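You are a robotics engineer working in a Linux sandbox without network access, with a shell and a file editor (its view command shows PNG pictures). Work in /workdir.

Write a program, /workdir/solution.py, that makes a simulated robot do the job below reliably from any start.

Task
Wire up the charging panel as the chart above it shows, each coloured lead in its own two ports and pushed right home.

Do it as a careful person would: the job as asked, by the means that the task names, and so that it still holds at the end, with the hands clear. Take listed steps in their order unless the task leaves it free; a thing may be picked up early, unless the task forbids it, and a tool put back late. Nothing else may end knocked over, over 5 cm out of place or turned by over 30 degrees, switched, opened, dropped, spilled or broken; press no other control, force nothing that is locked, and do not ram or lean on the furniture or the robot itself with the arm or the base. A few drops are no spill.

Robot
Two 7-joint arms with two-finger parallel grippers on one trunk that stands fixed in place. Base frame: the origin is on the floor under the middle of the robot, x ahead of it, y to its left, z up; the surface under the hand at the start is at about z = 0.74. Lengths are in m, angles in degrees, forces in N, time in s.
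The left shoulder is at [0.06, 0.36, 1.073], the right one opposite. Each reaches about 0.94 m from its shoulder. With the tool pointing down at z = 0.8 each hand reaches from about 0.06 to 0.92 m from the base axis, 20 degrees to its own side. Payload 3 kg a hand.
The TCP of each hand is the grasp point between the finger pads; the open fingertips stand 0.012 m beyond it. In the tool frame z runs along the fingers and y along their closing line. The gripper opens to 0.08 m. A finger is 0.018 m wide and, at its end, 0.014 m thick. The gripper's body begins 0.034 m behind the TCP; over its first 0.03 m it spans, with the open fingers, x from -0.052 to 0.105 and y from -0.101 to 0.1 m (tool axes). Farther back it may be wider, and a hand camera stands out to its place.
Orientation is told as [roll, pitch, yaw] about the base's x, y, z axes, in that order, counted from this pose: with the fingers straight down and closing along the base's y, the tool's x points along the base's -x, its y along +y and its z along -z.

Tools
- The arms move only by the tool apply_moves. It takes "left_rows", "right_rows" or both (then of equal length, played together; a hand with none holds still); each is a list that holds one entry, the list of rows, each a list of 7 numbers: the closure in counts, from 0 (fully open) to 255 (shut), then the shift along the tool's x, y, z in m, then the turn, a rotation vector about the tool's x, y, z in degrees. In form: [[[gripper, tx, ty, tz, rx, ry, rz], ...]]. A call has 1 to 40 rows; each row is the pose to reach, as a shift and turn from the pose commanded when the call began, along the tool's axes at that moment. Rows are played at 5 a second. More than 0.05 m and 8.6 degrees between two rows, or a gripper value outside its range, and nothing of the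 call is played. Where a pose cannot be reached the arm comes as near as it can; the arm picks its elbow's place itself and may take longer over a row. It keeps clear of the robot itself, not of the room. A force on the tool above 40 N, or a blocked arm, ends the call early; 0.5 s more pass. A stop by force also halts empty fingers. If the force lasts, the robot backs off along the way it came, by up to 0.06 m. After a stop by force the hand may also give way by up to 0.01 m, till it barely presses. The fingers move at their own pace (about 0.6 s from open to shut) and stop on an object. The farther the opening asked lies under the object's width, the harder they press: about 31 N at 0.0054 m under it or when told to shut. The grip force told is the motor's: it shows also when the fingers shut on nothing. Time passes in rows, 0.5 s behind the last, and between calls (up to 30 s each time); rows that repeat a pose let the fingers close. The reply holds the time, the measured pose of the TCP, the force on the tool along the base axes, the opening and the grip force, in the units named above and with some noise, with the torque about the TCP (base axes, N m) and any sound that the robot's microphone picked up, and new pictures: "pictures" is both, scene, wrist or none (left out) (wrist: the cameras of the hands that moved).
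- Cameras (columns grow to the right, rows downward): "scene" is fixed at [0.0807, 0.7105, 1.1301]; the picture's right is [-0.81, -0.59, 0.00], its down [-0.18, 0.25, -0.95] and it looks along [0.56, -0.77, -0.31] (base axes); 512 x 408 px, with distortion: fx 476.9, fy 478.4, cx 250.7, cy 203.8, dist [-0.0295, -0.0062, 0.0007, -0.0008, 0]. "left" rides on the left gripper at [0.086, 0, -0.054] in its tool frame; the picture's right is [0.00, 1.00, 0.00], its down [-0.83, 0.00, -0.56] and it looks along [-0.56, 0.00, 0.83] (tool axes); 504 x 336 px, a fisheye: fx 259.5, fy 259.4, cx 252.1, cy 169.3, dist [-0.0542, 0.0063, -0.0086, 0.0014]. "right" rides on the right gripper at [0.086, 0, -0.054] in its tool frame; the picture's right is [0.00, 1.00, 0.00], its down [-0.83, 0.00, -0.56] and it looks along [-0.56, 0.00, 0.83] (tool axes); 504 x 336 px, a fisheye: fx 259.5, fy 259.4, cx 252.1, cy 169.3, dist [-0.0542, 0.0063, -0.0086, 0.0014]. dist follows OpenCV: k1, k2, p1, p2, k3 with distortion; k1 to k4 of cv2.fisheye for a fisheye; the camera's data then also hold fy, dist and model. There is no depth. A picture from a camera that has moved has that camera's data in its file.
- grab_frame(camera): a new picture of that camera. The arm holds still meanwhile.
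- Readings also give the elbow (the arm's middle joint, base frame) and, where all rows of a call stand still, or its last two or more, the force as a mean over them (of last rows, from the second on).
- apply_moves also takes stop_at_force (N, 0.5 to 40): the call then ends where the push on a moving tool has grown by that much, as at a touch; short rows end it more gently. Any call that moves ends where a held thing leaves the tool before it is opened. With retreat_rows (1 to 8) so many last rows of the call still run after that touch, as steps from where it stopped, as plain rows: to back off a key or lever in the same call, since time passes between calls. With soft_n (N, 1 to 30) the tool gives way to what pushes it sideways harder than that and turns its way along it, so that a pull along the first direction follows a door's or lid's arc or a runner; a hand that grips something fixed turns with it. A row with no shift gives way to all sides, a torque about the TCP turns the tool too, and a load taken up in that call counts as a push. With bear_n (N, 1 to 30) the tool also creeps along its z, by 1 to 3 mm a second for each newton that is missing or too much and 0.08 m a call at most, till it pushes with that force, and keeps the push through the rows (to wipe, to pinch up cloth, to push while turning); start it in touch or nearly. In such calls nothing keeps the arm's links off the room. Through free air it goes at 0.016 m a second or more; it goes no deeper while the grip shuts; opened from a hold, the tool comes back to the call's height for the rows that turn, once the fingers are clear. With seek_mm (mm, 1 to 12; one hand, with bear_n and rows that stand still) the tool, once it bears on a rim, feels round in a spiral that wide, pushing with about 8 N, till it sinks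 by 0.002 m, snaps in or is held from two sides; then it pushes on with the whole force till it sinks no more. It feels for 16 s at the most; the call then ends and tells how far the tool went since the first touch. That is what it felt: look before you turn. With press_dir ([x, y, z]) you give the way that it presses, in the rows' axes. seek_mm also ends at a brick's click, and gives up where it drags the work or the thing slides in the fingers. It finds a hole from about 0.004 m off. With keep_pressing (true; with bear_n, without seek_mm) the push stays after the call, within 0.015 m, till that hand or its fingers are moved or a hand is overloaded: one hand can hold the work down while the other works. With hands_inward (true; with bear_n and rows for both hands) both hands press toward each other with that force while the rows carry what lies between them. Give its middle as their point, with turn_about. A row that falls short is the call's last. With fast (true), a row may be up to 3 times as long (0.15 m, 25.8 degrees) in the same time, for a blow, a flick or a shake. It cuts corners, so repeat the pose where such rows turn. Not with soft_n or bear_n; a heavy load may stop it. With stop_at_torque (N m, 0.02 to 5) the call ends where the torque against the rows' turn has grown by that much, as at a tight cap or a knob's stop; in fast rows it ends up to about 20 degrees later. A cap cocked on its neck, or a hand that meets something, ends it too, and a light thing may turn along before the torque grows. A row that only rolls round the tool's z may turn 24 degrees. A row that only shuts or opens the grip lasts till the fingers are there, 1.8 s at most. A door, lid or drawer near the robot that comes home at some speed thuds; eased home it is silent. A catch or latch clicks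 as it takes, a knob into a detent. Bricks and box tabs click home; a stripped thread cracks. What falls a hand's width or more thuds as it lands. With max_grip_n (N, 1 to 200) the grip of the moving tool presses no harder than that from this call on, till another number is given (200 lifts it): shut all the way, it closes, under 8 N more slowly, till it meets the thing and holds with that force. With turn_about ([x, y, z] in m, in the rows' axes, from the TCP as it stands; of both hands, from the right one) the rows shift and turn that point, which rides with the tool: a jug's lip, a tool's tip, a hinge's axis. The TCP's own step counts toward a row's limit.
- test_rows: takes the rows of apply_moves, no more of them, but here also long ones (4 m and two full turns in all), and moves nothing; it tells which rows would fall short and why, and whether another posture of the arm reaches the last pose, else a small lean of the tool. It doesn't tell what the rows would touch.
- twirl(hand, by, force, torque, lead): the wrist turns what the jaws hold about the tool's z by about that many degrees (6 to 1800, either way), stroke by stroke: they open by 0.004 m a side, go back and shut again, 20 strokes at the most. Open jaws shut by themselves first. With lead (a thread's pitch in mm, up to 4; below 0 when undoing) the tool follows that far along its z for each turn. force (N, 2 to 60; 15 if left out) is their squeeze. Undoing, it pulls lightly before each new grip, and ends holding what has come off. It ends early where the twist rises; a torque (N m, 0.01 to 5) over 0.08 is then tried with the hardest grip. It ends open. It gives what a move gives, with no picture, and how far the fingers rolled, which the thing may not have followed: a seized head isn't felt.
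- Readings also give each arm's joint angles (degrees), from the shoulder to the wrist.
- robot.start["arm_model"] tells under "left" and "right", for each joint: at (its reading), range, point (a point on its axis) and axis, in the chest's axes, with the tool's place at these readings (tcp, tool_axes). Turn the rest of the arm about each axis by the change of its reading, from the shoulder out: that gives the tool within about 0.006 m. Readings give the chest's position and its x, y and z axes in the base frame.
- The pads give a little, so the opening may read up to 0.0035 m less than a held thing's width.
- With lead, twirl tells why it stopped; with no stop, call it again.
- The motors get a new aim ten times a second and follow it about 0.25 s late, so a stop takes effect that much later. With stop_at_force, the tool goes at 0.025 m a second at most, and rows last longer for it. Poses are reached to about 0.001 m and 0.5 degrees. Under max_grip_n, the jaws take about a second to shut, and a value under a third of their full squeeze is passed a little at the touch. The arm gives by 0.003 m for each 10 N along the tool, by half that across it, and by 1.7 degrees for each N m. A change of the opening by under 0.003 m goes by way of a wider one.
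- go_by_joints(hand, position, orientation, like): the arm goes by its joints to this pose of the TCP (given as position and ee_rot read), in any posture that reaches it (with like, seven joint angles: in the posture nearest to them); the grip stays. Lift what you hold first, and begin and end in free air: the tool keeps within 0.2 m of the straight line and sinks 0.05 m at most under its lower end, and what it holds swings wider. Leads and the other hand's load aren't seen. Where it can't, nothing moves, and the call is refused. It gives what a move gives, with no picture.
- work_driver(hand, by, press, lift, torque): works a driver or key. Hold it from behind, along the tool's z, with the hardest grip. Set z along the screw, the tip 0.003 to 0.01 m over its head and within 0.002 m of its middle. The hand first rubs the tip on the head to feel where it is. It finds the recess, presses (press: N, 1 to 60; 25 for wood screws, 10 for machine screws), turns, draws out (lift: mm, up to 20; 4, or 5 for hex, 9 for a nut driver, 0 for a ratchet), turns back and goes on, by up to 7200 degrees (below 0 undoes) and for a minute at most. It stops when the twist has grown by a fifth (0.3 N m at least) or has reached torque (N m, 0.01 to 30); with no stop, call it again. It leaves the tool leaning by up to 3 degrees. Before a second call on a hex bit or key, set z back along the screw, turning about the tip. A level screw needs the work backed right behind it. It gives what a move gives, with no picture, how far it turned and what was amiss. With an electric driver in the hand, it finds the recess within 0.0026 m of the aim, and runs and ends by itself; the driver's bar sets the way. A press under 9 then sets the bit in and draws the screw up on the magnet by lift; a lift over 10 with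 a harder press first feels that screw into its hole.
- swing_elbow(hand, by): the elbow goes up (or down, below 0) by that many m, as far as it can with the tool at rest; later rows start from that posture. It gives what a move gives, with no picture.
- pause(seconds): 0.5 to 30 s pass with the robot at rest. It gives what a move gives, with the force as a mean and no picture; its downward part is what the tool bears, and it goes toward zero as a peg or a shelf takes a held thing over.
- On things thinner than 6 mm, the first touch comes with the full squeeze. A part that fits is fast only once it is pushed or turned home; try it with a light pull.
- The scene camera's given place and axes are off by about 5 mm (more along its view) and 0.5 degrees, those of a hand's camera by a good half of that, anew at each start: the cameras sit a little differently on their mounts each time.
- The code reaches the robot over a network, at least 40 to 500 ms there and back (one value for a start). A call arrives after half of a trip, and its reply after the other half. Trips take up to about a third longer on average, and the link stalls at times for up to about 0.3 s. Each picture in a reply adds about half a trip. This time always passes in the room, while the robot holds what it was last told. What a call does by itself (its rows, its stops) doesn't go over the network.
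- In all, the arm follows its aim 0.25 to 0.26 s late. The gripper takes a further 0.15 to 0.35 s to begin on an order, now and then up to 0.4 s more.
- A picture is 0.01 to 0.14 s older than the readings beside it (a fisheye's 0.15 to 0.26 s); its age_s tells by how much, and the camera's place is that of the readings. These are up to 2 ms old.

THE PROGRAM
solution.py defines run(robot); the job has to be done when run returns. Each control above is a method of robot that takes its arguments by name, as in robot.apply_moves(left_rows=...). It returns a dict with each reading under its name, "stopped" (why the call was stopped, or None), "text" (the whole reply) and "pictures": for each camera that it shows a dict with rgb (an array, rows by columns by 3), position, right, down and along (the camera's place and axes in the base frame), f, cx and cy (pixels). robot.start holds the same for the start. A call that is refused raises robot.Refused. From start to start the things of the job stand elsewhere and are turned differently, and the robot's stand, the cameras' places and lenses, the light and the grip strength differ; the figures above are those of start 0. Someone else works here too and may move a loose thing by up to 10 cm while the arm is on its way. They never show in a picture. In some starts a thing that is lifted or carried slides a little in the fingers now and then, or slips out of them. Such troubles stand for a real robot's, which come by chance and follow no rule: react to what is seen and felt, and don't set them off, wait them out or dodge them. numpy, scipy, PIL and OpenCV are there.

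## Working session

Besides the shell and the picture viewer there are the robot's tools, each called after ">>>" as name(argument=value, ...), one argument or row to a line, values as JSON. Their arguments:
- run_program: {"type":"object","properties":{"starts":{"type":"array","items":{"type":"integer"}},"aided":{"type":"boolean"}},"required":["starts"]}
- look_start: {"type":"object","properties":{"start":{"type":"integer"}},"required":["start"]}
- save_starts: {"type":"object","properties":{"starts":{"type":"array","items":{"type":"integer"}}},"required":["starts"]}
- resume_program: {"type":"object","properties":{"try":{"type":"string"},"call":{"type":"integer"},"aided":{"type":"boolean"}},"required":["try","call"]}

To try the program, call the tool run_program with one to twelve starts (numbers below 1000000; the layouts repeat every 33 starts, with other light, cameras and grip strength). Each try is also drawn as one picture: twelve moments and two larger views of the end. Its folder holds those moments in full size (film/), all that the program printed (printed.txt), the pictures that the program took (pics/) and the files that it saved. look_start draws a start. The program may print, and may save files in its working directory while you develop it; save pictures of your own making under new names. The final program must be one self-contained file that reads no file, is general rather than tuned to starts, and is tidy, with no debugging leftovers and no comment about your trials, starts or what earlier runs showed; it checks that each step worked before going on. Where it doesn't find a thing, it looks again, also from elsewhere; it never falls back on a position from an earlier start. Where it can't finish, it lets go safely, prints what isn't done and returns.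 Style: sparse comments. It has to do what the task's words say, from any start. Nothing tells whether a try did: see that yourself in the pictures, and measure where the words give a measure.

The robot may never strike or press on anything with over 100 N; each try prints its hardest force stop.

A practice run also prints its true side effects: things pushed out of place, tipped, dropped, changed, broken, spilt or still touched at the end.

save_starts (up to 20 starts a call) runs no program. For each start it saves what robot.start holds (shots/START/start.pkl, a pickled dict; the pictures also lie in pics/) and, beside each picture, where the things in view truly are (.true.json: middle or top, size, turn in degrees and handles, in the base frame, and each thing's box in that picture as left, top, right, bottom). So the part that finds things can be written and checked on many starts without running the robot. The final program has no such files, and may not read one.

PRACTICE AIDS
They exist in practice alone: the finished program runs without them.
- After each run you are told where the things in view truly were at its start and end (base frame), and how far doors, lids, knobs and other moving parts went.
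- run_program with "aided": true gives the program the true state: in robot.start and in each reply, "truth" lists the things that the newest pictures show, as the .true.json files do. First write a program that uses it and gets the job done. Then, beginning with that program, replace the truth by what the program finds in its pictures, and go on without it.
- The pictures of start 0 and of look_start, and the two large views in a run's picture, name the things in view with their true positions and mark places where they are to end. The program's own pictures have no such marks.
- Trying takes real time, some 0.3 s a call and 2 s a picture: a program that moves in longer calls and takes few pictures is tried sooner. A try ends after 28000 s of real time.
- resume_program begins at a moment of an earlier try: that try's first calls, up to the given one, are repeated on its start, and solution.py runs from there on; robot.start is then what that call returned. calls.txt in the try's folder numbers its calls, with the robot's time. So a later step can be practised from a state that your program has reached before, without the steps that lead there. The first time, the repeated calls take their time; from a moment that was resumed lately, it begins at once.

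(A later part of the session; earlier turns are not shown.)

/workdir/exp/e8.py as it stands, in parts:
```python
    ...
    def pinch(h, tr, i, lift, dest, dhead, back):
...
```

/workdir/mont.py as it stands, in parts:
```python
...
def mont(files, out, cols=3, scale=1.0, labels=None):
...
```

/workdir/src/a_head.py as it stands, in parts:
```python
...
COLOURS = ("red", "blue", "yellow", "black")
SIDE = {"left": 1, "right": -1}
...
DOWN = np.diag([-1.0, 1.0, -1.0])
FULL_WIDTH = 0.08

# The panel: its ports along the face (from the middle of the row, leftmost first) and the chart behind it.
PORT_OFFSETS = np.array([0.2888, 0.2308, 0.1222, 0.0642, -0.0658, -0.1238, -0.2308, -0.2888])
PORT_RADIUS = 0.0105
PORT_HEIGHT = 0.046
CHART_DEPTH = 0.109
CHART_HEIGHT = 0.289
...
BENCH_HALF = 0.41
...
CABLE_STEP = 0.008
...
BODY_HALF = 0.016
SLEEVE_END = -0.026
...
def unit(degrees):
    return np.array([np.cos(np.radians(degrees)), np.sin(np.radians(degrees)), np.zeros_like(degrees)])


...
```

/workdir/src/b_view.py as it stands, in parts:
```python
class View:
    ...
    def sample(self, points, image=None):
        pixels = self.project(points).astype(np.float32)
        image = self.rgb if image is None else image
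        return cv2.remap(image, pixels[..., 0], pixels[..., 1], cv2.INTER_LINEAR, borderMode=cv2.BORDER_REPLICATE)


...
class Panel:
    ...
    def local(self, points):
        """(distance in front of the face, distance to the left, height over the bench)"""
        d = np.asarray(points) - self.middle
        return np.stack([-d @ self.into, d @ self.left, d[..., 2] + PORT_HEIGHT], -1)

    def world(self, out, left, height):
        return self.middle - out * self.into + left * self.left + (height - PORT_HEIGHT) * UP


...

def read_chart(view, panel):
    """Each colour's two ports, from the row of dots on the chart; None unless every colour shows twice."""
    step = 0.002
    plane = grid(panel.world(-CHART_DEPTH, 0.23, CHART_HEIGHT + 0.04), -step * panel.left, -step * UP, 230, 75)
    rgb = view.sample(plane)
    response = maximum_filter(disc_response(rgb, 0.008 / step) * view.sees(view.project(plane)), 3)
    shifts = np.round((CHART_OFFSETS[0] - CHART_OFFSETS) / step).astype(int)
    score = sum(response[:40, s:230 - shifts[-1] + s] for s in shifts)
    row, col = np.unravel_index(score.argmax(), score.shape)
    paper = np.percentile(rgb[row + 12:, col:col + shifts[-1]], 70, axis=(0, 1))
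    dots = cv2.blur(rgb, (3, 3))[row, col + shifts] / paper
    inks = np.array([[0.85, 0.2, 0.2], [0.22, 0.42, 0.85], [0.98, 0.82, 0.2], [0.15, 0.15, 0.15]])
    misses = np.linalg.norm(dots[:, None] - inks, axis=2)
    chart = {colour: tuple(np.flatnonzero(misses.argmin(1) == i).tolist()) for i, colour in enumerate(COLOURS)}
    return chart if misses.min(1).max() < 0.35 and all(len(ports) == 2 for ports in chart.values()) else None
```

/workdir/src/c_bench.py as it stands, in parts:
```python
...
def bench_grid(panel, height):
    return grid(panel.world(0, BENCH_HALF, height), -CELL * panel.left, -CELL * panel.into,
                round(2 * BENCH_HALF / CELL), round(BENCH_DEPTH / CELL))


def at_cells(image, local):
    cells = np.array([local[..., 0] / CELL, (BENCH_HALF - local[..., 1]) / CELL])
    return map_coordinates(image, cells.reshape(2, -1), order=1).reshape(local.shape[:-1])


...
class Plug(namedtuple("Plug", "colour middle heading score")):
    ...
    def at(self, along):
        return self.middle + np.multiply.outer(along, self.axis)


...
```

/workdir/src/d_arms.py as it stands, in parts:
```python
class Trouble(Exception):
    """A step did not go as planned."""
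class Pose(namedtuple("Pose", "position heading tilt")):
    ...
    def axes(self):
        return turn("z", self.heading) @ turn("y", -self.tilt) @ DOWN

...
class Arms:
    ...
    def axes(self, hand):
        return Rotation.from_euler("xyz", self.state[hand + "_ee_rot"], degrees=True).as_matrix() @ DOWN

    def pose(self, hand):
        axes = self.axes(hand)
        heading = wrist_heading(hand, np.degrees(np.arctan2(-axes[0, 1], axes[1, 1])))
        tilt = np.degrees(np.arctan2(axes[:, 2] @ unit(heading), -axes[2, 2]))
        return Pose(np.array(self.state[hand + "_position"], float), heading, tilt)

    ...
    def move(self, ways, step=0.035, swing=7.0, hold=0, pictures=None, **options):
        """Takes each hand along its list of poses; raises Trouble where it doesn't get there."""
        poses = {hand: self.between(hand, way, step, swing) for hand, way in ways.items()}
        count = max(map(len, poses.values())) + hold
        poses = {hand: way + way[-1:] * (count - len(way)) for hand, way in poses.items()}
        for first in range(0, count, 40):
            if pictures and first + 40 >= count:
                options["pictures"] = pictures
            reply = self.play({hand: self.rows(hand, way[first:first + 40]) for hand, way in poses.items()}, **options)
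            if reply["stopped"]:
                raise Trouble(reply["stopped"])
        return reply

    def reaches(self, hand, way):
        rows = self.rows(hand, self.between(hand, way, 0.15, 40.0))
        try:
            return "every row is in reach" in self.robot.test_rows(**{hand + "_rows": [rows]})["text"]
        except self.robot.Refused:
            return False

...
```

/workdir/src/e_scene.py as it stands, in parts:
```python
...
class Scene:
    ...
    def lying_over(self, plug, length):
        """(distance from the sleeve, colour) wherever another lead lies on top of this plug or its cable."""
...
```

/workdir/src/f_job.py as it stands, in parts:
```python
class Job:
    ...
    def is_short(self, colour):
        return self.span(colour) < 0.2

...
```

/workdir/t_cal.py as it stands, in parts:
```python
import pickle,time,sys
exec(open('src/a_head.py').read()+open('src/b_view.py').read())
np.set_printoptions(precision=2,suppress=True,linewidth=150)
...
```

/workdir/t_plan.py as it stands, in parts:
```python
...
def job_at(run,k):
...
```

```bash
cd /workdir && cat src/e_scene.py src/f_job.py
```

```text
def hand_points():
    """Points on the hand's body, its camera and the wrist, in tool axes."""
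    body = [(x, y, z) for x in (-0.032, 0.032) for y in np.linspace(-0.101, 0.101, 9) for z in (-0.034, -0.07, -0.11)]
    parts = [(x, y, z) for x in (-0.052, 0.105) for y in (-0.022, 0.022) for z in (-0.045, -0.08)]
    wrist = [(*(0.06 * unit(angle)[:2]), z) for angle in range(0, 360, 45) for z in (-0.16, -0.28)]
    return np.array(body + parts + wrist)


HAND_POINTS = hand_points()


def heading_of(direction):
    return np.degrees(np.arctan2(direction[1], direction[0]))


def lay_cable(start, start_way, ends, end_ways, length):
    """Roughly how a cable of this length lies from one sleeve to each of many, and how hard it is bent."""
    t = np.linspace(0, 1, 33)[:, None]
    fixed = (1 - t) ** 2 * (1 + 2 * t) * start + t ** 2 * (3 - 2 * t) * ends[:, None]
    bulge = 3 * (1 - t) ** 2 * t * start_way + 3 * (1 - t) * t ** 2 * end_ways[:, None]
    handle = np.full((len(ends), 1, 1), length / 2)
    for halving in range(2, 9):
        too_long = np.linalg.norm(np.diff(fixed + handle * bulge, axis=1), axis=2).sum(1) > length
        handle += np.where(too_long, -1, 1)[:, None, None] * length / 2 ** halving
    courses = fixed + handle * bulge
    steps = np.diff(courses, axis=1)
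    bends = np.radians(wrap(np.diff(heading_of(steps.T).T, axis=1)))
    return courses, length * (bends ** 2 / (np.linalg.norm(steps[:, 1:], axis=2) + 1e-4)).sum(1)


class Scene:
    """What one survey shows: the plugged ports, the loose plugs, their cables and the room between them."""

    def __init__(self, layers, chart, tried):
        self.panel = panel = layers[0].panel
        self.chart = chart
        self.plugged = {port for colour, ports in chart.items() for port in ports
                        if port in tried and self.in_port(layers, colour, port)}
        bodies, self.maps = merge(layers, BODY_RADIUS), merge(layers, 0.003)
        self.loose = {}
        for colour, ports in chart.items():
            found = find_plugs(colour, bodies[colour], panel)[:len(set(ports) - self.plugged)]
            self.loose[colour] = sorted((fit_plug(plug, layers) for plug in found),
                                        key=lambda plug: -panel.local(plug.middle)[1])
        self.anything = np.max(list(self.maps.values()), axis=0)

    def in_port(self, layers, colour, port):
        """Whether a sleeve and cable of this colour stand out from the port."""
        points = self.panel.ports[port] + grid(-0.042 * self.panel.into, 0.001 * self.panel.left, -0.003 * self.panel.into,
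                                               17, 6) - 0.008 * self.panel.left
        layer = min(layers, key=lambda layer: np.linalg.norm(layer.view.position - self.panel.ports[port]))
        return layer.look_up(layer.shares[colour], points).max(1).mean() > 0.4

    def course(self, plug):
        return trace(plug, self.maps, self.panel)

    def cable_length(self, colour):
        """The length between the sleeves, where the cable can be followed from one to the other."""
        if len(self.loose[colour]) == 2:
            first, second = self.loose[colour]
            gaps = np.linalg.norm(self.course(first) - second.at(SLEEVE_END), axis=1)
            if len(gaps) > 25 and gaps[25:].min() < 0.01:
                return CABLE_STEP * (25 + gaps[25:].argmin())
        return None

    def others(self, plug):
        return [other for plugs in self.loose.values() for other in plugs if other is not plug]

    def room(self, colours):
        """A map of the distance to the nearest lead of these colours."""
        taken = np.max([self.maps[colour] for colour in colours] + [np.zeros_like(self.anything)], axis=0) > 0.4
        taken[0, 0] = True
        return CELL * distance_transform_edt(~taken)

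    def crowding(self, middle, heading, inner, jaws):
        """How much of any lead lies where the fingers would come down beside this spot."""
        across = np.arange(inner, jaws / 2 + FINGER + 0.002, 0.002)
        spots = (middle + np.linspace(-0.013, 0.013, 14)[:, None, None] * unit(heading)
                 + np.concatenate([across, -across])[:, None] * unit(heading + 90))
        return np.count_nonzero(at_cells(self.anything, self.panel.local(spots)) > 0.4)

    def lying_over(self, plug, length):
        """(distance from the sleeve, colour) wherever another lead lies on top of this plug or its cable."""
        course = np.vstack([plug.at(np.arange(BODY_HALF, SLEEVE_END, -CABLE_STEP)), self.course(plug)])
        along = np.arange(0, min(len(course) - 1, (length + BODY_HALF - SLEEVE_END) / CABLE_STEP), 0.25)
        local = self.panel.local(np.array([np.interp(along, np.arange(len(course)), c) for c in course.T]).T)
        own = at_cells(self.maps[plug.colour], local)
        return [(CABLE_STEP * step + SLEEVE_END - BODY_HALF, colour) for colour in COLOURS if colour != plug.colour
                for step in along[at_cells(self.maps[colour], local) > np.maximum(own + 0.15, 0.45)]]

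    def is_clear(self, *poses):
        """Whether the hand keeps off the boxes, the chart, the plugged ports and what stands beside the panel."""
        out, left, height = self.panel.local(np.vstack([p.position + HAND_POINTS @ p.axes.T for p in poses])).T
        hits = (out < 0.001) & (height < BOX_HEIGHT) | (out < 0.02 - CHART_DEPTH)
        hits |= (np.abs(left) > WORK_HALF) & (height < BOX_HEIGHT)
        for port in self.plugged:
            hits |= (out < 0.048) & (height < PORT_HEIGHT + 0.011) & (np.abs(left - PORT_OFFSETS[port]) < 0.022)
        return not hits.any()


class Job:
    def __init__(self, robot):
        self.arms = Arms(robot)
        self.mounts = {hand: np.zeros(6) for hand in HANDS}
        self.panel = self.chart = self.scene = None
        self.lengths = {}
        self.tried, self.home = set(), set()
        self.failures = Counter()

    # Looking

    def look(self, poses):
        reply = self.arms.move({hand: [pose] for hand, pose in poses.items()}, hold=2, pictures="wrist")
        return [View(reply["pictures"][hand], hand, self.mounts[hand]) for hand in poses]

    def look_with_both(self, out, left, height, heading=0.0, tilt=0.0):
        return self.look({hand: Pose(self.panel.world(out, SIDE[hand] * left, height), self.panel.heading + heading, tilt)
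                          for hand in HANDS})

    def park(self):
        self.arms.move({hand: [Pose(np.array([0.45, 0.5 * SIDE[hand], 1.06]), 0.0, 0.0)] for hand in HANDS}, step=0.045)

    def calibrate(self, views, within):
        sightings = [sighting for view in views for sighting in sight_ports(view, self.panel, within)]
        if len(sightings) < 6:
            raise Trouble("too few ports in sight")
        self.panel, self.mounts, _ = adjust(sightings, self.panel, self.mounts)

    def find_panel(self):
        for x, y, z, tilt in ((0.52, 0.22, 1.02, 35), (0.56, 0.16, 0.98, 28), (0.5, 0.28, 1.04, 25)):
            try:
                views = self.look({hand: Pose(np.array([x, y * SIDE[hand], z]), 0.0, tilt) for hand in HANDS})
                score, self.panel = search_panel(views)
                if score < 0.2:
                    continue
                self.calibrate(views, 0.012)
                views += self.look_with_both(0.15, 0.19, 0.21)
                self.calibrate(views, 0.012)
                views += self.look_with_both(0.13, 0.19, 0.14, 22, 22) + self.look_with_both(0.13, 0.19, 0.14, -22, 22)
                self.calibrate(views, 0.012)
                self.calibrate(views, 0.004)
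                note("cal", [*self.panel.middle, self.panel.heading], self.mounts)  # dev
                return
            except Trouble:
                continue
        raise Trouble("the panel's ports were not found")

    def find_chart(self):
        for out, left, height, tilt in ((0.16, 0.17, 0.42, 35), (0.2, 0.15, 0.45, 35), (0.13, 0.2, 0.44, 30)):
            for view in self.look_with_both(out, left, height, tilt=tilt):
                self.chart = read_chart(view, self.panel)
                if self.chart:
                    self.lengths = {colour: self.span(colour) + 0.15 for colour in self.chart}
                    return
        raise Trouble("the chart could not be read")

    def survey(self):
        """Maps the bench from above, from other places too while a plug is missing, and parks the hands."""
        for hand in HANDS:
            self.arms.set_jaws(hand, FULL_WIDTH)
        for left, height in ((0.19, 0.25), (0.26, 0.22), (0.14, 0.29)):
            note("survey", set(self.tried))  # dev
            views = self.look_with_both(0.07, left, height, tilt=-8) + self.look_with_both(0.19, left, height, tilt=-36)
            self.scene = Scene([Layer(view, self.panel) for view in views], self.chart, self.tried)
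            if len(self.scene.plugged) + sum(map(len, self.scene.loose.values())) == len(PORT_OFFSETS):
                break
        self.home &= self.scene.plugged
        for colour in self.chart:
            self.lengths[colour] = self.scene.cable_length(colour) or self.lengths[colour]
        self.park()

    # Planning

    def span(self, colour):
        return np.ptp(PORT_OFFSETS[list(self.chart[colour])])

    def is_short(self, colour):
        return self.span(colour) < 0.2

    def free_ports(self, colour):
        return [port for port in self.chart[colour] if port not in self.scene.plugged]

    def port_for(self, plug):
        """Left plug to left port, so that the lead doesn't cross itself."""
        ports, plugs = self.free_ports(plug.colour), self.scene.loose[plug.colour]
        if len(plugs) == len(ports):
            return ports[plug is not plugs[0]]
        return min(ports, key=lambda port: np.linalg.norm(self.panel.ports[port] - plug.middle))

    def in_way_of(self, colour, points, margin):
        """Whether these points lie where this lead will be laid."""
        out, left, _ = np.moveaxis(self.panel.local(points), -1, 0)
        aside = np.abs(left - PORT_OFFSETS[list(self.chart[colour])].mean()) - self.span(colour) / 2
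        return (aside < margin) & (out < (0.25 if self.is_short(colour) else 0.2) + margin)

    def blockers(self, colour):
        """Other leads' loose plugs that this lead would bury, or that lie on it by their cables."""
        scene, half = self.scene, self.lengths[colour] / 2
        over = {other for plug in scene.loose[colour] for _, other in scene.lying_over(plug, half)}
        own = scene.room([colour])
        found = []
        for other, plugs in scene.loose.items():
            if other == colour or not plugs or self.failures["clear", other] > 3:
                continue
            found += [plug for plug in plugs if self.in_way_of(colour, plug.middle, 0.01 if self.is_short(other) else 0.03)]
            if other in over and self.is_short(colour) and len(scene.loose[colour]) == 2:
                nearest = min(plugs, key=lambda plug: at_cells(own, self.panel.local(plug.at([0, -0.05]))).sum())
                found = [nearest] + [plug for plug in found if plug is not nearest]
        return found

    def effort(self, colour):
        return sum(1 + self.is_short(plug.colour) + 2 * bool(self.scene.lying_over(plug, 0.15))
                   for plug in self.blockers(colour))

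    def outer_first(self, plugs):
        return sorted(plugs, key=lambda plug: -abs(PORT_OFFSETS[self.port_for(plug)]))

    def step(self):
        """Does the next thing: short leads come before long ones, and each gets a clear place first."""
        scene = self.scene
        for port in sorted(scene.plugged - self.home):
            return self.push_again(port)
        waiting = [colour for colour in self.chart if scene.loose[colour]]
        if not waiting:
            raise Trouble("a plug is nowhere to be seen")
        colour = min(waiting, key=lambda colour: (self.failures["lead", colour] // 4, not self.is_short(colour),
                                                  len(scene.loose[colour]) * self.is_short(colour), self.effort(colour)))
        self.failures["lead", colour] += 0.5
        for plug in self.blockers(colour):
            self.failures["clear", plug.colour] += 1
            pair = scene.loose[plug.colour]
            outer = len(pair) == 2 and not self.is_short(plug.colour) and plug is self.outer_first(pair)[0]
            if outer and self.plug_in(plug) or self.shift(plug):
                return
        plugs = self.outer_first(scene.loose[colour])
        if self.is_short(colour) and len(plugs) == 2:
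            far = max(np.linalg.norm(plug.middle - self.panel.ports[self.port_for(plug)]) for plug in plugs) > 0.19
            if far and self.bring_lead(colour):
                return
        elif self.plug_in(plugs[0]) or self.shift(plugs[0]):
            return
        if not any(map(self.plug_in, plugs)) and not any(map(self.shift, plugs)):
            self.failures["lead", colour] += 4
            raise Trouble(f"there is no way to take hold of the {colour} lead")

    def hand_for(self, way):
        """The hand that can follow these poses, the nearer one first."""
        leftward = np.mean([pose.position[1] for pose in way]) > 0
        for hand in HANDS if leftward else HANDS[::-1]:
            headings = np.array([pose.heading for pose in way])
            if np.ptp(wrist_heading(hand, headings) - headings) < 1 and self.arms.reaches(hand, way):
                return hand
        return None

    def raised(self, pose, height):
        return pose.shifted((self.panel.bench + height - pose.position[2]) * UP)

    def on_bench(self, point, heading, tilt):
        return self.raised(Pose(point, heading, tilt), TIP_HEIGHT[tilt])

    def at_port(self, port, out):
        height = PORT_HEIGHT - BODY_RADIUS + TIP_HEIGHT[TILT]
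        return Pose(self.panel.world(out, PORT_OFFSETS[port], height), self.panel.heading, TILT)

    def way_to_port(self, plug, port):
        """From over a plug down to it, and with it to its port."""
        grasp = self.on_bench(plug.at(-GRIP_BACK), self.panel.heading + wrap(plug.heading - self.panel.heading), TILT)
        return [self.raised(grasp, TRAVEL_HEIGHT), grasp, self.raised(grasp, 0.078),
                self.raised(self.at_port(port, 0.09), 0.078), self.at_port(port, PIN_END + GRIP_BACK + 0.012),
                self.at_port(port, BODY_HALF + GRIP_BACK)]

    def free_places(self, plug):
        """Places where a plug would lie free, out of the way and easy to pick up, the best first."""
        scene, panel = self.scene, self.panel
        out, left, heading = (values.ravel() for values in np.meshgrid(
            np.arange(0.09, 0.34, 0.02), np.arange(-0.3, 0.31, 0.02), panel.heading + np.arange(-75, 76, 15.0)))
        middles, axes = panel.world(out[:, None], left[:, None], BODY_RADIUS), unit(heading).T
        foreign = [colour for colour in COLOURS if colour != plug.colour]
        waiting = [colour for colour in foreign if scene.loose[colour]]
        spots = panel.local(middles[:, None] + np.array([0.03, 0.01, -0.012, -0.04])[:, None] * axes[:, None])
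        cost = 300 * np.maximum([0.015, 0.03, 0.042, 0.032] - at_cells(scene.room(foreign), spots), 0).sum(1)
        cost += 8 * np.linalg.norm(middles - plug.middle, axis=1) + np.abs(heading - panel.heading) / 90
        cost += 10 * np.maximum(out - 0.24, 0) + 5 * (np.linalg.norm(middles - plug.middle, axis=1) < 0.025)
        for colour in waiting:
            first = self.is_short(colour) or not self.is_short(plug.colour) and not any(map(self.is_short, waiting))
            cost += 20 * first * self.in_way_of(colour, middles, 0.02 if self.is_short(plug.colour) else 0.04)
        for other in scene.others(plug):
            cost += 200 * np.maximum(0.055 - np.linalg.norm(middles - other.middle, axis=1), 0)
        anchor, way, length = self.anchor(plug)
        courses, strain = lay_cable(anchor, way, middles + SLEEVE_END * axes, -axes, length)
        local = panel.local(courses)
        cost += strain / 12 + 100 * (np.linalg.norm(courses[:, -1] - anchor, axis=1) > 0.85 * length)
        cost += 60 * np.maximum(np.abs(local[..., 1]).max(1) - 0.37, 0) + 60 * np.maximum(local[..., 0].max(1) - 0.43, 0)
        cost += 3 * (at_cells(scene.room(waiting), local[:, 16:]).min(1) < 0.012)
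        for best in np.argsort(cost)[:60]:
            yield Plug(plug.colour, middles[best], heading[best], cost[best])

    def anchor(self, plug):
        """The far end of a plug's cable: its place, the way the cable leaves it, and the length from there."""
        length = self.lengths[plug.colour]
        for other in self.scene.others(plug):
            if other.colour == plug.colour:
                return other.at(SLEEVE_END), -other.axis, length
        for port in self.scene.plugged.intersection(self.chart[plug.colour]):
            return self.panel.world(BODY_HALF - SLEEVE_END, PORT_OFFSETS[port], BODY_RADIUS), -self.panel.into, length
        return plug.at(SLEEVE_END - 0.1), -plug.axis, length

    def pinches(self, plug, first, last):
        """(distance from the sleeve, pose) for each free stretch of a plug's cable, the hand either way round."""
        course = self.scene.course(plug)
        if len(self.free_ports(plug.colour)) < 2:
            last = min(last, self.lengths[plug.colour] - 0.13)
        for index in range(round(first / CABLE_STEP), min(round(last / CABLE_STEP) + 1, len(course) - 2)):
            heading = heading_of(course[index - 2] - course[index + 2])
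            if not self.scene.crowding(course[index], heading, 0.008, CABLE_JAWS):
                for flip in sorted((0, 180), key=lambda flip: abs(wrap(heading + flip - self.panel.heading))):
                    pose = self.on_bench(course[index], wrap(heading + flip), 0.0)
                    if self.scene.is_clear(pose):
                        yield index * CABLE_STEP, pose

    # Moving leads by their cables

    def shift(self, plug):
        """Lays a plug in a free place, or else draws it along its cable; False if neither can be done."""
        covered = min([distance for distance, _ in self.scene.lying_over(plug, 0.1)] + [0.1])
        pinches = list(self.pinches(plug, 0.016, covered))[:6]
        places = (place for place in self.free_places(plug) if self.can_take_from(place, self.port_for(plug)))
        for place in islice(places, 4 if pinches else 0):
            for distance, pinch in pinches:
                heading = pinch.heading + wrap(place.heading - plug.heading)
                end = self.raised(Pose(place.at(SLEEVE_END - distance), heading, 0.0), TIP_HEIGHT[0.0] + 0.004)
                lift = (0.04 + distance) * UP
                way = [pinch, pinch.shifted(lift), end.shifted(lift + 0.6 * distance * place.axis), end]
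                if self.carry_cable(plug.colour, way):
                    return True
        for distance, pinch in islice(self.pinches(plug, 0.016, 0.3), 8):
            course = self.scene.course(plug)
            index = round(distance / CABLE_STEP)
            pull = 0.07 * unit(heading_of(course[index + 2] - course[index - 2])) - 0.04 * self.panel.into
            out, left, _ = self.panel.local(pinch.position + pull)
            end = pinch._replace(position=self.panel.world(np.clip(out, 0.15, 0.42), np.clip(left, -0.29, 0.29), 0.018))
            if self.carry_cable(plug.colour, [pinch, self.raised(pinch, 0.022), self.raised(end, 0.022), end]):
                return True
        return False

    def can_take_from(self, plug, port):
        way = self.way_to_port(plug, port)
        return self.scene.is_clear(way[1], way[1].shifted(0.012 * self.panel.into)) and self.hand_for(way) is not None

    def bring_lead(self, colour):
        """Lifts a short lead by its middle and lays it before its ports, pins first."""
        scene, panel, half = self.scene, self.panel, self.lengths[colour] / 2
        middle = PORT_OFFSETS[list(self.chart[colour])].mean()
        room = scene.room([other for other in COLOURS if other != colour])
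        landing = np.array([[out, side, 0] for out in (0.09, 0.115, 0.14) for side in (-0.042, 0.042)])
        left = max(middle + np.linspace(-0.03, 0.03, 13), key=lambda left:
                   min(at_cells(room, landing + [0, left, 0]).min(), 0.05) - 0.2 * abs(left - middle))
        pinches = [pinch for plug in scene.loose[colour] for pinch in self.pinches(plug, half - 0.04, half + 0.04)]
        for _, pinch in sorted(pinches, key=lambda pinch: abs(pinch[0] - half))[:8]:
            heading = pinch.heading + (panel.heading - pinch.heading) % 180 - 90
            hang = half + 0.07
            way = [pinch, self.raised(pinch, hang)] + [Pose(panel.world(out, left, height), heading, 0.0) for out, height in
                                                       ((0.11, hang), (half + 0.055, 0.068), (half + 0.105, 0.018))]
            if self.carry_cable(colour, way):
                return True
        return False

    def carry_cable(self, colour, way):
        """Pinches a cable at the first pose and lets go of it at the last; False if no hand can."""
        arms, above = self.arms, self.raised(way[0], TRAVEL_HEIGHT)
        hand = self.scene.is_clear(*way) and self.hand_for([above] + way)
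        if not hand:
            return False
        note("act", "cable", colour, hand, [self.panel.local(pose.position) for pose in way])  # dev
        arms.set_jaws(hand, CABLE_JAWS)
        arms.move({hand: [above]}, step=0.045, swing=8)
        layer = Layer(self.look({hand: self.raised(way[0], 0.08)})[0], self.panel)
        pinch = self.onto_cable(layer, colour, way[0])
        arms.move({hand: [pinch.shifted(0.022 * UP)]}, step=0.02)
        arms.settle(hand, pinch)
        if not 0.001 < arms.grip(hand) < 0.0055:
            raise Trouble(f"the {colour} cable is not between the fingers")
        arms.move({hand: way[1:3]}, step=0.02, swing=6, hold=2)
        if arms.width(hand) < 0.001:
            raise Trouble(f"the {colour} cable slipped away")
        arms.move({hand: way[3:-1] + [way[-1].shifted(0.012 * UP)]}, step=0.015)
        arms.move({hand: way[-1:]}, step=0.004, stop_at_force=6)
        self.release(hand, CABLE_JAWS)
        return True

    def onto_cable(self, layer, colour, pinch):
        """Centres a pinch on the cable in a close picture."""
        side, offsets = unit(pinch.heading + 90), np.linspace(-0.008, 0.008, 33)
        lines = (self.raised(pinch, 0.003).position + offsets[:, None, None] * side
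                 + np.linspace(-0.008, 0.008, 9)[:, None] * unit(pinch.heading))
        share = gaussian_filter1d(layer.look_up(layer.shares[colour], lines).mean(1), 3)
        if share.max() < 0.35:
            raise Trouble(f"the {colour} cable is no longer there")
        return pinch.shifted(offsets[share.argmax()] * side)

    def release(self, hand, width):
        self.arms.jaws(hand, width)
        self.arms.move({hand: [self.arms.pose(hand).shifted(0.03 * UP)]}, step=0.012)
        self.arms.move({hand: [self.raised(self.arms.pose(hand), TRAVEL_HEIGHT)]})

    # Plugging in

    def plug_in(self, plug):
        """Picks a plug up and pushes it into its port; False if it can't be gripped as it lies."""
        arms, scene, port = self.arms, self.scene, self.port_for(plug)
        way = self.way_to_port(plug, port)
        if self.failures["grip", port] >= 2:
            self.failures["grip", port] = 0
            return False
        if scene.crowding(plug.at(-0.01), plug.heading, 0.013, PLUG_JAWS) or scene.lying_over(plug, 0.03):
            return False
        hand = scene.is_clear(*way[1:4]) and self.hand_for(way)
        if not hand:
            return False
        note("act", "plug", plug.colour, hand, port)  # dev
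        self.failures["grip", port] += 1
        arms.set_jaws(hand, PLUG_JAWS)
        arms.move({hand: way[:1]}, step=0.045, swing=8)
        views = self.look({hand: self.raised(way[1], 0.12)}) + self.look({hand: self.raised(way[1], 0.065)})
        seen = fit_plug(plug, [Layer(view, self.panel) for view in views])
        note("fit", tuple(plug), tuple(seen))  # dev
        if seen.score < 0.6 or np.linalg.norm(seen.middle - plug.middle) > 0.008:
            raise Trouble(f"the {plug.colour} plug is not where it was")
        way = self.way_to_port(seen, port)
        arms.move({hand: [way[1].shifted(0.022 * UP)]}, step=0.02)
        arms.settle(hand, way[1])
        if not 0.0115 < arms.grip(hand) < 0.016:
            raise Trouble(f"the {plug.colour} plug is not square between the fingers")
        held = arms.pose(hand)
        ready = way[4].shifted((held.position - way[1].position) @ UP * UP)
        arms.move({hand: way[2:4]}, step=0.02, swing=6)
        arms.move({hand: [ready]}, step=0.012, hold=1)
        self.tried.add(port)
        if not self.enter(hand, port, ready):
            arms.move({hand: [ready, way[3], way[2], held.shifted(0.003 * UP)]}, step=0.015, swing=6)
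            raise Trouble(f"the {plug.colour} plug did not go in")
        self.failures["grip", port] = 0
        self.release(hand, PLUG_JAWS)
        return True

    def depth(self, hand):
        """How far the held plug still is from home, if it sits in the fingers as it was gripped."""
        return self.panel.local(self.arms.pose(hand).position)[0] - BODY_HALF - GRIP_BACK

    def enter(self, hand, port, ready):
        """Feels the pin into its port and pushes; False if it found no hole."""
        arms = self.arms
        for spiral in (5, 9):
            if arms.width(hand) < 0.008:
                raise Trouble("the plug slipped away")
            arms.move({hand: [ready]}, step=0.006, hold=1)
            snapped = arms.press(hand, self.panel.into, 16, seek_mm=spiral)
            note("press", snapped, self.depth(hand))  # dev
            if not snapped and self.depth(hand) < 0.012:
                snapped = arms.press(hand, self.panel.into, 26)
                note("press", snapped, self.depth(hand))  # dev
            if snapped:
                self.home.add(port)
            if snapped or self.depth(hand) < 0.01:
                return True
            arms.move({hand: [arms.pose(hand).shifted(-0.012 * self.panel.into)]}, step=0.006)
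        return False

    def push_again(self, port):
        """Takes a fresh grip on a plug that is in its port but was not heard to snap, and pushes it home."""
        arms, grasp = self.arms, self.at_port(port, BODY_HALF + GRIP_BACK + 0.004)
        hand = self.hand_for([self.raised(grasp, TRAVEL_HEIGHT), grasp])
        if not hand:
            raise Trouble("a port is out of reach")
        note("act", "again", port, hand)  # dev
        arms.set_jaws(hand, PLUG_JAWS)
        arms.move({hand: [self.raised(grasp, TRAVEL_HEIGHT), grasp.shifted(0.025 * UP)]})
        arms.move({hand: [grasp]}, step=0.005, hold=1, stop_at_force=6)
        if arms.grip(hand) < 0.008:
            raise Trouble("the plug is not between the fingers")
        self.failures["push", port] += 1
        snapped = arms.press(hand, self.panel.into, 26)
        note("press", snapped, self.depth(hand))  # dev
        if snapped or self.failures["push", port] > 1:
            self.home.add(port)
        self.release(hand, PLUG_JAWS)

    # The whole job

    def back_off(self):
        """Lowers what a hand still holds, lets go and rises."""
        arms = self.arms
        for hand in HANDS:
            pose = arms.pose(hand)
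            out, _, height = self.panel.local(pose.position)
            with suppress(Trouble):
                if arms.closure[hand] == 255 and arms.width(hand) > 0.001 and out > 0.075 and height > 0.025:
                    arms.move({hand: [self.raised(pose, 0.02)]}, step=0.005, stop_at_force=4)
            with suppress(Trouble):
                if height < TRAVEL_HEIGHT - 0.01 or arms.closure[hand] == 255:
                    self.release(hand, PLUG_JAWS)

    def work(self):
        self.find_panel()
        self.find_chart()
        for _ in range(MOST_STEPS):
            try:
                self.survey()
                if any("pop" in sound for sound in self.arms.heard):
                    self.home.clear()
                self.arms.heard.clear()
                if len(self.home) == len(PORT_OFFSETS):
                    return
                self.step()
            except Trouble as trouble:
                note("trouble", str(trouble))  # dev
                self.back_off()
        raise Trouble("too many steps failed")


def run(robot):
    job = Job(robot)
    try:
        job.work()
        print("All four leads are in their ports and pushed home.")
    except (Trouble, robot.Refused) as trouble:
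        with suppress(Trouble, robot.Refused):
            if job.panel:
                job.back_off()
            job.park()
        left = [colour for colour in COLOURS if not job.chart or not job.home.issuperset(job.chart[colour])]
        print(f"Not done: {', '.join(left)} lead(s); {trouble}.")
```

```bash
cd /workdir && cat build.sh devwrap.py dev.py t_log.py t_show.py t_plan.py t_fit2.py; ls runs; nproc
```

```text
#!/bin/bash
# build.sh dev|final
cd /workdir
if [ "$1" = final ]; then cat src/*.py | grep -v '# dev$' > solution.py; else cat src/*.py devwrap.py > solution.py; fi
python3 -c "import solution"


# ---- development wrapper ----
import pickle, traceback
_LOG = []
def note(*a):
    _LOG.append(("note", a))
class _Proxy:
    def __init__(s, r): s._r = r; s.start = r.start; s.Refused = r.Refused; s._add("start", {}, r.start)
    def _add(s, name, kw, res):
        d = {k: v for k, v in res.items() if k != "pictures"}
        d["pictures"] = {c: {k: v for k, v in p.items() if k != "rgb"} for c, p in (res.get("pictures") or {}).items()}
        _LOG.append((name, kw, d))
    def __getattr__(s, name):
        def call(**kw):
            res = getattr(s._r, name)(**kw); s._add(name, kw, res); return res
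        return call
_run = run
def run(robot):
    try:
        _run(_Proxy(robot))
    except Exception:
        print(traceback.format_exc()[-900:])
    finally:
        pickle.dump(_LOG, open("log.pkl", "wb"))
import pickle,json,glob,sys,time
import numpy as np, cv2
from mont import mont
np.set_printoptions(precision=3,suppress=True,linewidth=160)
def source(parts='abcdefgh'):
    return ''.join(open(f).read() for f in sorted(glob.glob('/workdir/src/*.py')) if f.split('/')[-1][0] in parts)
def start_truth(s):
    T={}
    for c in ('scene','left','right'):
        for t in json.load(open(f'/workdir/shots/{s}/pics/000_{c}.true.json'))['things']:
            T[(t['name'],tuple(t['centre']))]=t
    return list(T.values())
def stand(things):
    for t in things:
        if t['name']=='wire guard': return np.array([t['centre'][0]-0.61,t['centre'][1]-0.54,0])
    c=[t['centre'] for t in things if t['name']=='wet cell']
    c=min([p for p in c if p[1]>max(q[1] for q in c)-0.01],key=lambda p:p[0])
    return np.array([round((c[0]-0.55)/0.05)*0.05,round((c[1]+0.402)/0.05)*0.05,0])
def load(run):
    """log entries with rgb put back"""
    run=glob.glob(f'/workdir/runs/{run}')[0]
    L=pickle.load(open(run+'/log.pkl','rb')); files={c:sorted(glob.glob(f'{run}/pics/*_{c}.png')) for c in ('left','right','scene')}
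    for e in L:
        if e[0]!='note':
            for c,p in e[2]['pictures'].items():
                p['file']=files[c].pop(0); p['rgb']=cv2.imread(p['file'])[...,::-1].copy()
    return L
from dev import *
exec(source('abc'))
def things(r):
    t=r.get('truth') or []
    return t if isinstance(t,list) else t['things']
def summary(run,verbose):
    run=glob.glob(f'runs/{run}')[0]; L=pickle.load(open(run+'/log.pkl','rb')); t=0; n=0; out=[]; last=None; ns=-1
    for e in L:
        if e[0]=='note':
            a=e[1]
            if a[0]=='survey': ns+=1
            elif a[0]=='act':
                if a[1]=='cable': out.append(f'\n #{ns} c{n} t{t:.0f} cable {a[2]} {a[3][0]} {np.round(a[4][0][:2],2)}->{np.round(a[4][-1][:2],2)} h{a[4][1][2]:.2f}')
                else: out.append(f'\n #{ns} c{n} t{t:.0f} '+' '.join(str(x) for x in a[1:]))
            elif a[0]=='press': out.append(f' [{"snap" if a[1] else "no"} {1e3*a[2]:.1f}]')
            elif a[0]=='fit':
                q=Plug(*a[2]); T=[x for x in things(last) if x['name']==q.colour+' banana plug']
                out.append(f' fit{q.score:.2f}')
                if T and verbose:
                    tt=min(T,key=lambda t:np.linalg.norm(t['centre']-q.at(0.009))); d=1e3*(q.at(0.009)-tt['centre'])
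                    out.append('(%.1f %.1f %.1f %.0f)'%(d@q.axis,d@unit(q.heading+90),d[2],(q.heading-tt['yaw'])%180-90))
            elif a[0]!='cal': out.append(' !! '+' '.join(str(x)[:90] for x in a[1:]))
        else:
            n+=e[0]!='start'; r=e[2]; t=r.get('time_s',t)
            if r.get('pictures'): last=r
            st=r.get('stopped') or ''
            if st and 'as much as was asked' not in st: out.append(' <'+st[:70].replace('the force on the tool passed its limit at','F').replace('stopped in ','')[:42]+'>')
            for l in r.get('text','').split('\n'):
                if 'heard' in l and 'snap' not in l: out.append(' {'+l[-25:]+'}')
    print(run[5:],f'{t:.0f}s',open(run+'/printed.txt').read().strip()[-300:],''.join(out))
if __name__=='__main__':
    for a in sys.argv[1:]:
        for r in sorted(glob.glob(f'runs/{a}')): summary(r[5:],True)
from dev import *
exec(source('abc'))
def surveys(L):
    """yields (time, truth, layers) for every survey in a log"""
    cal=[e[1] for e in L if e[0]=='note' and e[1][0]=='cal'][-1]; P=Panel(*cal[1]); M=cal[2]
    for i,e in enumerate(L):
        if e[0]=='note' and e[1][0]=='survey':
            pics=[(c,p,x[2]) for x in L[i+1:i+9] if x[0]!='note' for c,p in x[2]['pictures'].items() if c!='scene'][:4]
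            if len(pics)==4: yield pics[0][2]['time_s'],P,[View(p,c,M[c]) for c,p,_ in pics],[x for _,_,x in pics]
def top(P,V,px=0.0015,h=0.005):
    G=grid(P.world(-0.07,0.46,h),-px*P.left,-px*P.into,int(0.92/px),int(0.53/px)); acc=0;w=0
    for v in V:
        k=v.sees(v.project(G))/np.linalg.norm(G-v.position,axis=2)**40
        acc=acc+v.sample(G)*k[...,None]; w=w+k
    return (acc/(w[...,None]+1e-9)).astype(np.uint8)[...,::-1].copy()
if __name__=='__main__':
    ims=[];lab=[]
    for a in sys.argv[3:]:
        r,_,sl=a.partition(':'); S=list(surveys(load(r))); idx=eval('list(range(len(S)))['+(sl or ':')+']')
        for k in idx:
            t,P,V,_=S[k]; ims.append(top(P,V,float(sys.argv[2])/1000)); lab.append(f'{r} #{k} t={t}')
    mont(ims,'v/m.png',int(sys.argv[1]),1,lab)
from dev import *
NOTES=[]
class Acted(Exception): pass
def note(*a):
    if a[0]=='act': raise Acted(a)
exec(source())
def job_at(run,k):
    L=load(run); cal=[e[1] for e in L if e[0]=='note' and e[1][0]=='cal'][-1]
    class R: start=L[0][2]; Refused=KeyError
    j=Job(R); j.panel=Panel(*cal[1]); j.mounts=cal[2]; j.chart={'red':(1,2),'blue':(5,6),'yellow':(0,4),'black':(3,7)}
    j.lengths={'red':0.29,'blue':0.29,'yellow':0.48,'black':0.48}
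    i=[i for i,e in enumerate(L) if e[0]=='note' and e[1][0]=='survey'][k]; j.tried=L[i][1][1]
    V=[View(p,c,j.mounts[c]) for x in L[i+1:i+3] for c,p in x[2]['pictures'].items()]
    j.layers=[Layer(v,j.panel) for v in V]; j.scene=Scene(j.layers,j.chart,j.tried); j.home=set(j.scene.plugged)
    j.arms.reaches=lambda hand,way: all(np.hypot(*((p.position-0.29*p.axes[:,2])[:2]-[0.06,0.36*SIDE[hand]]))<0.76 for p in way)
    return j
def plan(j):
    try: j.step()
    except Acted as a: return a.args[0]
    except Trouble as t: return t
from dev import *
from t_fit import cases
exec(source('abc'))
C=[(P,[Layer(v,P) for v in V],Plug(*p),t) for P,V,p,t in cases(['009_start10','009_start3','009_start5'])]
for ZS in (5,1,0.3):
    R=[]
    for P,Ls,p,t in C:
        q=fit_plug(p,Ls); d=1e3*(q.middle-t.middle); R.append([d@t.axis,d@unit(t.heading+90),d[2],q.heading-t.heading,q.score])
    print(ZS,np.mean(R,0),np.std(R,0),np.min(R,0)[4])
R=[[1e3*(p.middle-t.middle)@t.axis,1e3*(p.middle-t.middle)@unit(t.heading+90),1e3*(p.middle-t.middle)[2],p.heading-t.heading] for P,Ls,p,t in C]; print('survey',np.mean(R,0),np.std(R,0))
003_start0
004_start0
005_start0
006_start0
006_start4
007_start0
007_start1
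007_start10
007_start4
008_start10
008_start3
009_start10
009_start3
009_start5
2
```

```bash
cd /workdir && python3 t_log.py '009_*' | cut -c1-220
```

```text
009_start10 521s All four leads are in their ports and pushed home. 
 #0 c10 t25 cable yellow l [0.11 0.17]->[0.31 0.03] h0.07
 #1 c26 t60 cable red l [ 0.26 -0.06]->[0.25 0.2 ] h0.21
 #2 c42 t100 plug red left 1 fit0.94(4.2 1.0 -4.5 -0) [no -2.4] [snap -5.6]
 #3 c61 t154 plug red left 2 fit0.98(2.9 0.9 -3.5 -0) [no -0.3] [snap -2.5]
 #4 c81 t208 cable black r [ 0.23 -0.18]->[ 0.23 -0.08] h0.07
 #5 c97 t239 cable blue r [0.22 0.06]->[ 0.25 -0.18] h0.21
 #6 c113 t277 plug blue right 6 fit0.94(4.9 0.6 -4.4 -0) <row 5 (right hand): it sank and bears agai> [snap -3.3]
 #7 c131 t324 plug blue right 5 fit0.88(5.8 2.3 -5.3 -0) <row 5 (right hand): it sank and bears agai> [snap -4.9]
 #8 c149 t364 plug black right 7 fit0.96(3.3 0.7 -4.5 0) <row 5 (right hand): it sank and bears agai> [snap -4.2]
 #9 c167 t399 plug black left 3 fit0.92(3.7 0.7 -4.1 -1) <row 5 (left hand): it sank and bears again> [snap -3.4]
 #10 c185 t440 plug yellow left 0 fit0.88(4.7 0.8 -3.9 1) <row 5 (left hand): it sank and bears again> [snap -5.2]
 #11 c203 t478 plug yellow right 4 fit0.90(3.7 -0.2 -4.5 -1) <row 5 (right hand): it sank and bears agai> [snap -3.8]
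009_start3 698s All four leads are in their ports and pushed home. 
 #0 c10 t26 cable yellow l [0.16 0.18]->[0.25 0.01] h0.07
 #1 c27 t61 cable red l [ 0.23 -0.18]->[0.25 0.2 ] h0.21
 #2 c43 t106 plug red left 1 fit0.94(4.2 -0.1 -3.4 0) <row 5 (left hand): it sank and bears again> [snap -3.2]
 #3 c61 t146 plug red left 2 fit0.96(2.7 0.5 -2.8 -0) <row 5 (left hand): it sank and bears again> [snap -1.2]
 #4 c79 t188 cable black r [ 0.19 -0.2 ]->[ 0.3  -0.22] h0.02
 #5 c96 t222 cable black r [ 0.3  -0.22]->[ 0.27 -0.09] h0.07
 #6 c112 t256 cable blue r [0.24 0.1 ]->[ 0.25 -0.18] h0.22
 #7 c128 t298 plug blue right 6 fit0.96(3.8 1.0 -3.9 0) <row 5 (right hand): it sank and bears agai> [no 0.3] [snap -3.2]
 #8 c147 t348 plug blue right 5 fit0.90(5.2 0.9 -4.6 0) <row 5 (right hand): it sank and bears agai> [snap -3.6]
 #9 c166 t390 cable black r [ 0.27 -0.09]->[ 0.25 -0.12] h0.07
 #10 c182 t424 plug yellow left 0 fit0.92(4.0 0.8 -3.6 1) <row 5 (left hand): it sank and bears again> [snap -3.7]
 #11 c200 t466 plug yellow right 4 fit0.88(3.0 0.5 -3.9 -0) <row 5 (right hand): it sank and bears agai> [snap -1.9]
 #12 c218 t510 cable black r [ 0.26 -0.32]->[ 0.37 -0.29] h0.02
 #13 c234 t542 cable black r [ 0.26 -0.31]->[ 0.37 -0.29] h0.02
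 #14 c250 t575 plug black right 7 fit0.90(2.3 1.4 -3.2 -0) !! the black plug is not square between the fingers
 #15 c264 t604 plug black right 7 fit0.94(3.0 0.8 -4.1 -0) <row 5 (right hand): it sank and bears agai> [no 1.0] [snap -2.9]
 #16 c283 t656 plug black right 3 fit0.98(3.5 0.7 -4.0 -2) <row 5 (right hand): it sank and bears agai> [snap -2.9]
009_start5 537s All four leads are in their ports and pushed home. 
 #0 c10 t25 cable yellow l [0.17 0.15]->[0.33 0.04] h0.07
 #1 c26 t58 cable red l [ 0.29 -0.07]->[0.25 0.2 ] h0.21
 #2 c42 t97 plug red left 1 fit1.00(3.6 0.3 -4.0 0) <row 5 (left hand): it sank and bears again> [snap -3.5]
 #3 c60 t135 plug red left 2 fit0.98(2.2 -0.3 -3.1 -1) <row 5 (left hand): it sank and bears again> [snap -3.1]
 #4 c78 t172 plug black right 7 fit0.92(3.0 1.1 -3.3 1) <row 5 (right hand): it sank and bears agai> [snap -3.3]
 #5 c97 t212 cable black r [ 0.17 -0.15]->[ 0.15 -0.08] h0.07
 #6 c114 t242 cable black l [ 0.15 -0.08]->[ 0.15 -0.04] h0.07
 #7 c130 t274 cable blue l [0.26 0.06]->[ 0.25 -0.18] h0.21
 #8 c146 t312 plug blue right 6 fit0.90(5.1 1.1 -5.3 -1) <row 5 (right hand): it sank and bears agai> [snap -5.6]
 #9 c164 t350 plug blue right 5 fit0.90(5.2 1.6 -4.5 0) !! the blue plug is not where it was
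 #10 c174 t370 plug blue right 5 fit0.90(3.7 1.7 -3.9 1) <row 5 (right hand): it sank and bears agai> [snap -4.7]
 #11 c192 t406 plug black left 3 fit0.96(2.5 0.1 -3.1 -0) <row 5 (left hand): it sank and bears again> [snap -2.5]
 #12 c210 t445 plug yellow left 0 fit0.88(3.3 0.9 -3.6 1) <row 5 (left hand): it sank and bears again> [snap -4.4]
 #13 c228 t485 plug yellow left 4 fit0.90(4.7 -0.3 -4.3 -0) <row 5 (left hand): it sank and bears again> [snap -4.0]
```

```bash
cd /workdir && cat > /tmp/t1.py <<'EOF'
import sys; sys.path.insert(0,'/workdir')
from t_plan import *
ims=[]
for k in (4,12,13):
    j=job_at('009_start3',k); s=j.scene
    for p in s.loose['black']:
        o=s.lying_over(p,0.1)
        if o:
            print(k,np.round(j.panel.local(p.middle),3),[(round(d,3),c) for d,c in o])
            r,c=int(j.panel.local(p.middle)[0]*1000),int((BENCH_HALF-j.panel.local(p.middle)[1])*1000)
            from t_show import top
            G=bench_grid(j.panel,0.003); v=min(j.layers,key=lambda l:np.linalg.norm(l.view.position-p.middle)).view
            rgb=v.sample(G)[r-50:r+50,c-50:c+50][...,::-1].astype(np.uint8)
            ims+=[cv2.resize(rgb,None,fx=3,fy=3)]+[cv2.resize(cv2.cvtColor((s.maps[q][r-50:r+50,c-50:c+50]*255).astype(np.uint8),cv2.COLOR_GRAY2BGR),None,fx=3,fy=3) for q in ('black','blue')]
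mont(ims,'v/m.png',3,1,['']*len(ims))
EOF
python3 /tmp/t1.py
```

```text
4 [ 0.15  -0.192  0.008] [(np.float64(-0.042), 'blue'), (np.float64(-0.034), 'blue'), (np.float64(-0.032), 'blue'), (np.float64(-0.03), 'blue'), (np.float64(-0.028), 'blue'), (np.float64(-0.026), 'blue'), (np.float64(-0.024), 'blue'), (np.float64(-0.022), 'blue'), (np.float64(-0.02), 'blue'), (np.float64(-0.018), 'blue'), (np.float64(-0.016), 'blue'), (np.float64(-0.014), 'blue'), (np.float64(-0.012), 'blue')]
13 [ 0.22  -0.316  0.007] [(np.float64(-0.042), 'blue')]
```

View /workdir/v/m.png

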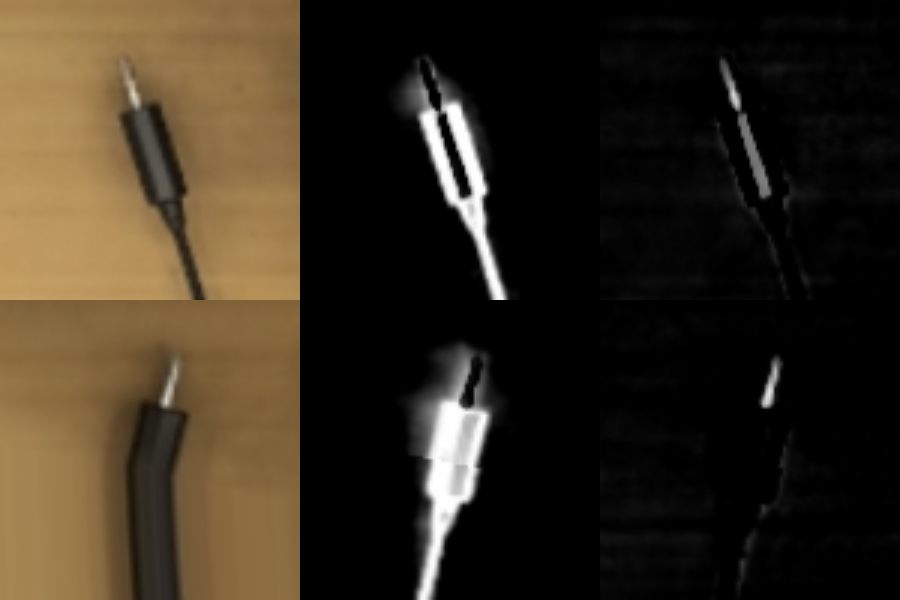

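```bash
cd /workdir && ls runs/009_start3 && python3 - <<'EOF'
import re
def sub(f,a,b):
    s=open(f).read(); assert s.count(a)==1,(f,a,s.count(a)); open(f,'w').write(s.replace(a,b))
sub('src/e_scene.py','''        own = at_cells(self.maps[plug.colour], local)
        return [(CABLE_STEP * step + SLEEVE_END - BODY_HALF, colour) for colour in COLOURS if colour != plug.colour
                for step in along[at_cells(self.maps[colour], local) > np.maximum(own + 0.15, 0.45)]]
''','''        distances = CABLE_STEP * along + SLEEVE_END - BODY_HALF
        own = at_cells(self.maps[plug.colour], local)
        flanks = plug.at(np.linspace(-0.03, 0.016, 24))[:, None] + np.outer([-0.012, 0.012], unit(plug.heading + 90))
        found = []
        for colour in set(COLOURS) - {plug.colour}:
            # A highlight on the body looks bluish too, but only a cable shows on both sides of it.
            across = at_cells(self.maps[colour], self.panel.local(flanks)).max(0).min() > 0.4
            on_top = at_cells(self.maps[colour], local) > np.maximum(own + 0.15, 0.45)
            found += [(distance, colour) for distance in distances[on_top] if across or distance > -0.008]
        return found
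''')
sub('src/d_arms.py','''                raise Trouble(reply["stopped"])
        return reply
''','''                raise Trouble(reply["stopped"])
        if any(np.linalg.norm(self.pose(hand).position - way[-1].position) > 0.006 for hand, way in ways.items()):
            raise Trouble("a hand fell short of its goal")
        return reply
''')
sub('src/d_arms.py','''    def reaches(self, hand, way):
''','''    def reaches(self, hand, way):
        wrists = np.array([pose.position - WRIST_BACK * pose.axes[:, 2] for pose in way])
        if np.linalg.norm(wrists[:, :2] - SHOULDER * [1, SIDE[hand]], axis=1).min() < LEAST_REACH:
            return False
''')
sub('src/a_head.py','''FULL_WIDTH = 0.08
''','''FULL_WIDTH = 0.08

# With the wrist close to the shoulder the arm is too folded to move truly.
SHOULDER = np.array([0.06, 0.36])
WRIST_BACK = 0.29
LEAST_REACH = 0.31
''')
sub('src/f_job.py','''            cost += 20 * first * self.in_way_of(colour, middles, 0.02 if self.is_short(plug.colour) else 0.04)
''','''            for weight, margin in ((20, 0.01), (3, 0.025)):
                cost += weight * first * self.in_way_of(colour, middles, self.berth(plug.colour) + margin)
''')
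sub('src/f_job.py','''            found += [plug for plug in plugs if self.in_way_of(colour, plug.middle, 0.01 if self.is_short(other) else 0.03)]
''','''            found += [plug for plug in plugs if self.in_way_of(colour, plug.middle, self.berth(other))]
''')
sub('src/f_job.py','''    def in_way_of(self''','''    def berth(self, colour):
        """How far this lead's loose plugs have to lie from where another lead will be laid."""
        return 0.01 if self.is_short(colour) else 0.028

    def in_way_of(self''')
sub('src/f_job.py','''self.scene.lying_over(plug, 0.1)] + [0.1])''','''self.scene.lying_over(plug, 0.14)] + [0.14])''')
sub('src/f_job.py','''            end = pinch._replace(position=self.panel.world(np.clip(out, 0.15, 0.42), np.clip(left, -0.29, 0.29), 0.018))
''','''            end = pinch._replace(position=self.panel.world(np.clip(out, 0.15, 0.38), np.clip(left, -0.25, 0.25), 0.018))
''')
sub('src/b_view.py','misses\n\n\n\n\ndef read_chart','misses\n\n\ndef read_chart')
EOF
python3 /tmp/t1.py 2>&1 | tail -3; python3 - <<'EOF'
import numpy as np
# wrist distance in the case that fell short
p=np.array([0.46,-0.32]); 
for h in (0,15,-15): print(np.linalg.norm(p-0.29*np.sin(np.radians(28))*np.array([np.cos(np.radians(h)),np.sin(np.radians(h))])-[0.06,-0.36]))
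EOF
cat runs/009_start3/*.txt | head -0; ls runs/009_start3/film | head -20
```

```text
calls.txt
film
film.png
log.pkl
pics
printed.txt
solution.py
  File "/workdir/mont.py", line 5, in mont
    h=max(i.shape[0] for i in ims); w=max(i.shape[1] for i in ims)
ValueError: max() iterable argument is empty
0.26686801202603594
0.2685345723090243
0.27883471116531255
00_0s.png
01_26s.png
02_61s.png
03_90s.png
04_120s.png
05_155s.png
06_217s.png
07_270s.png
08_348s.png
09_433s.png
10_606s.png
11_698s.png
```

```bash
cd /workdir && ./build.sh dev
```

```text
(no output)
```

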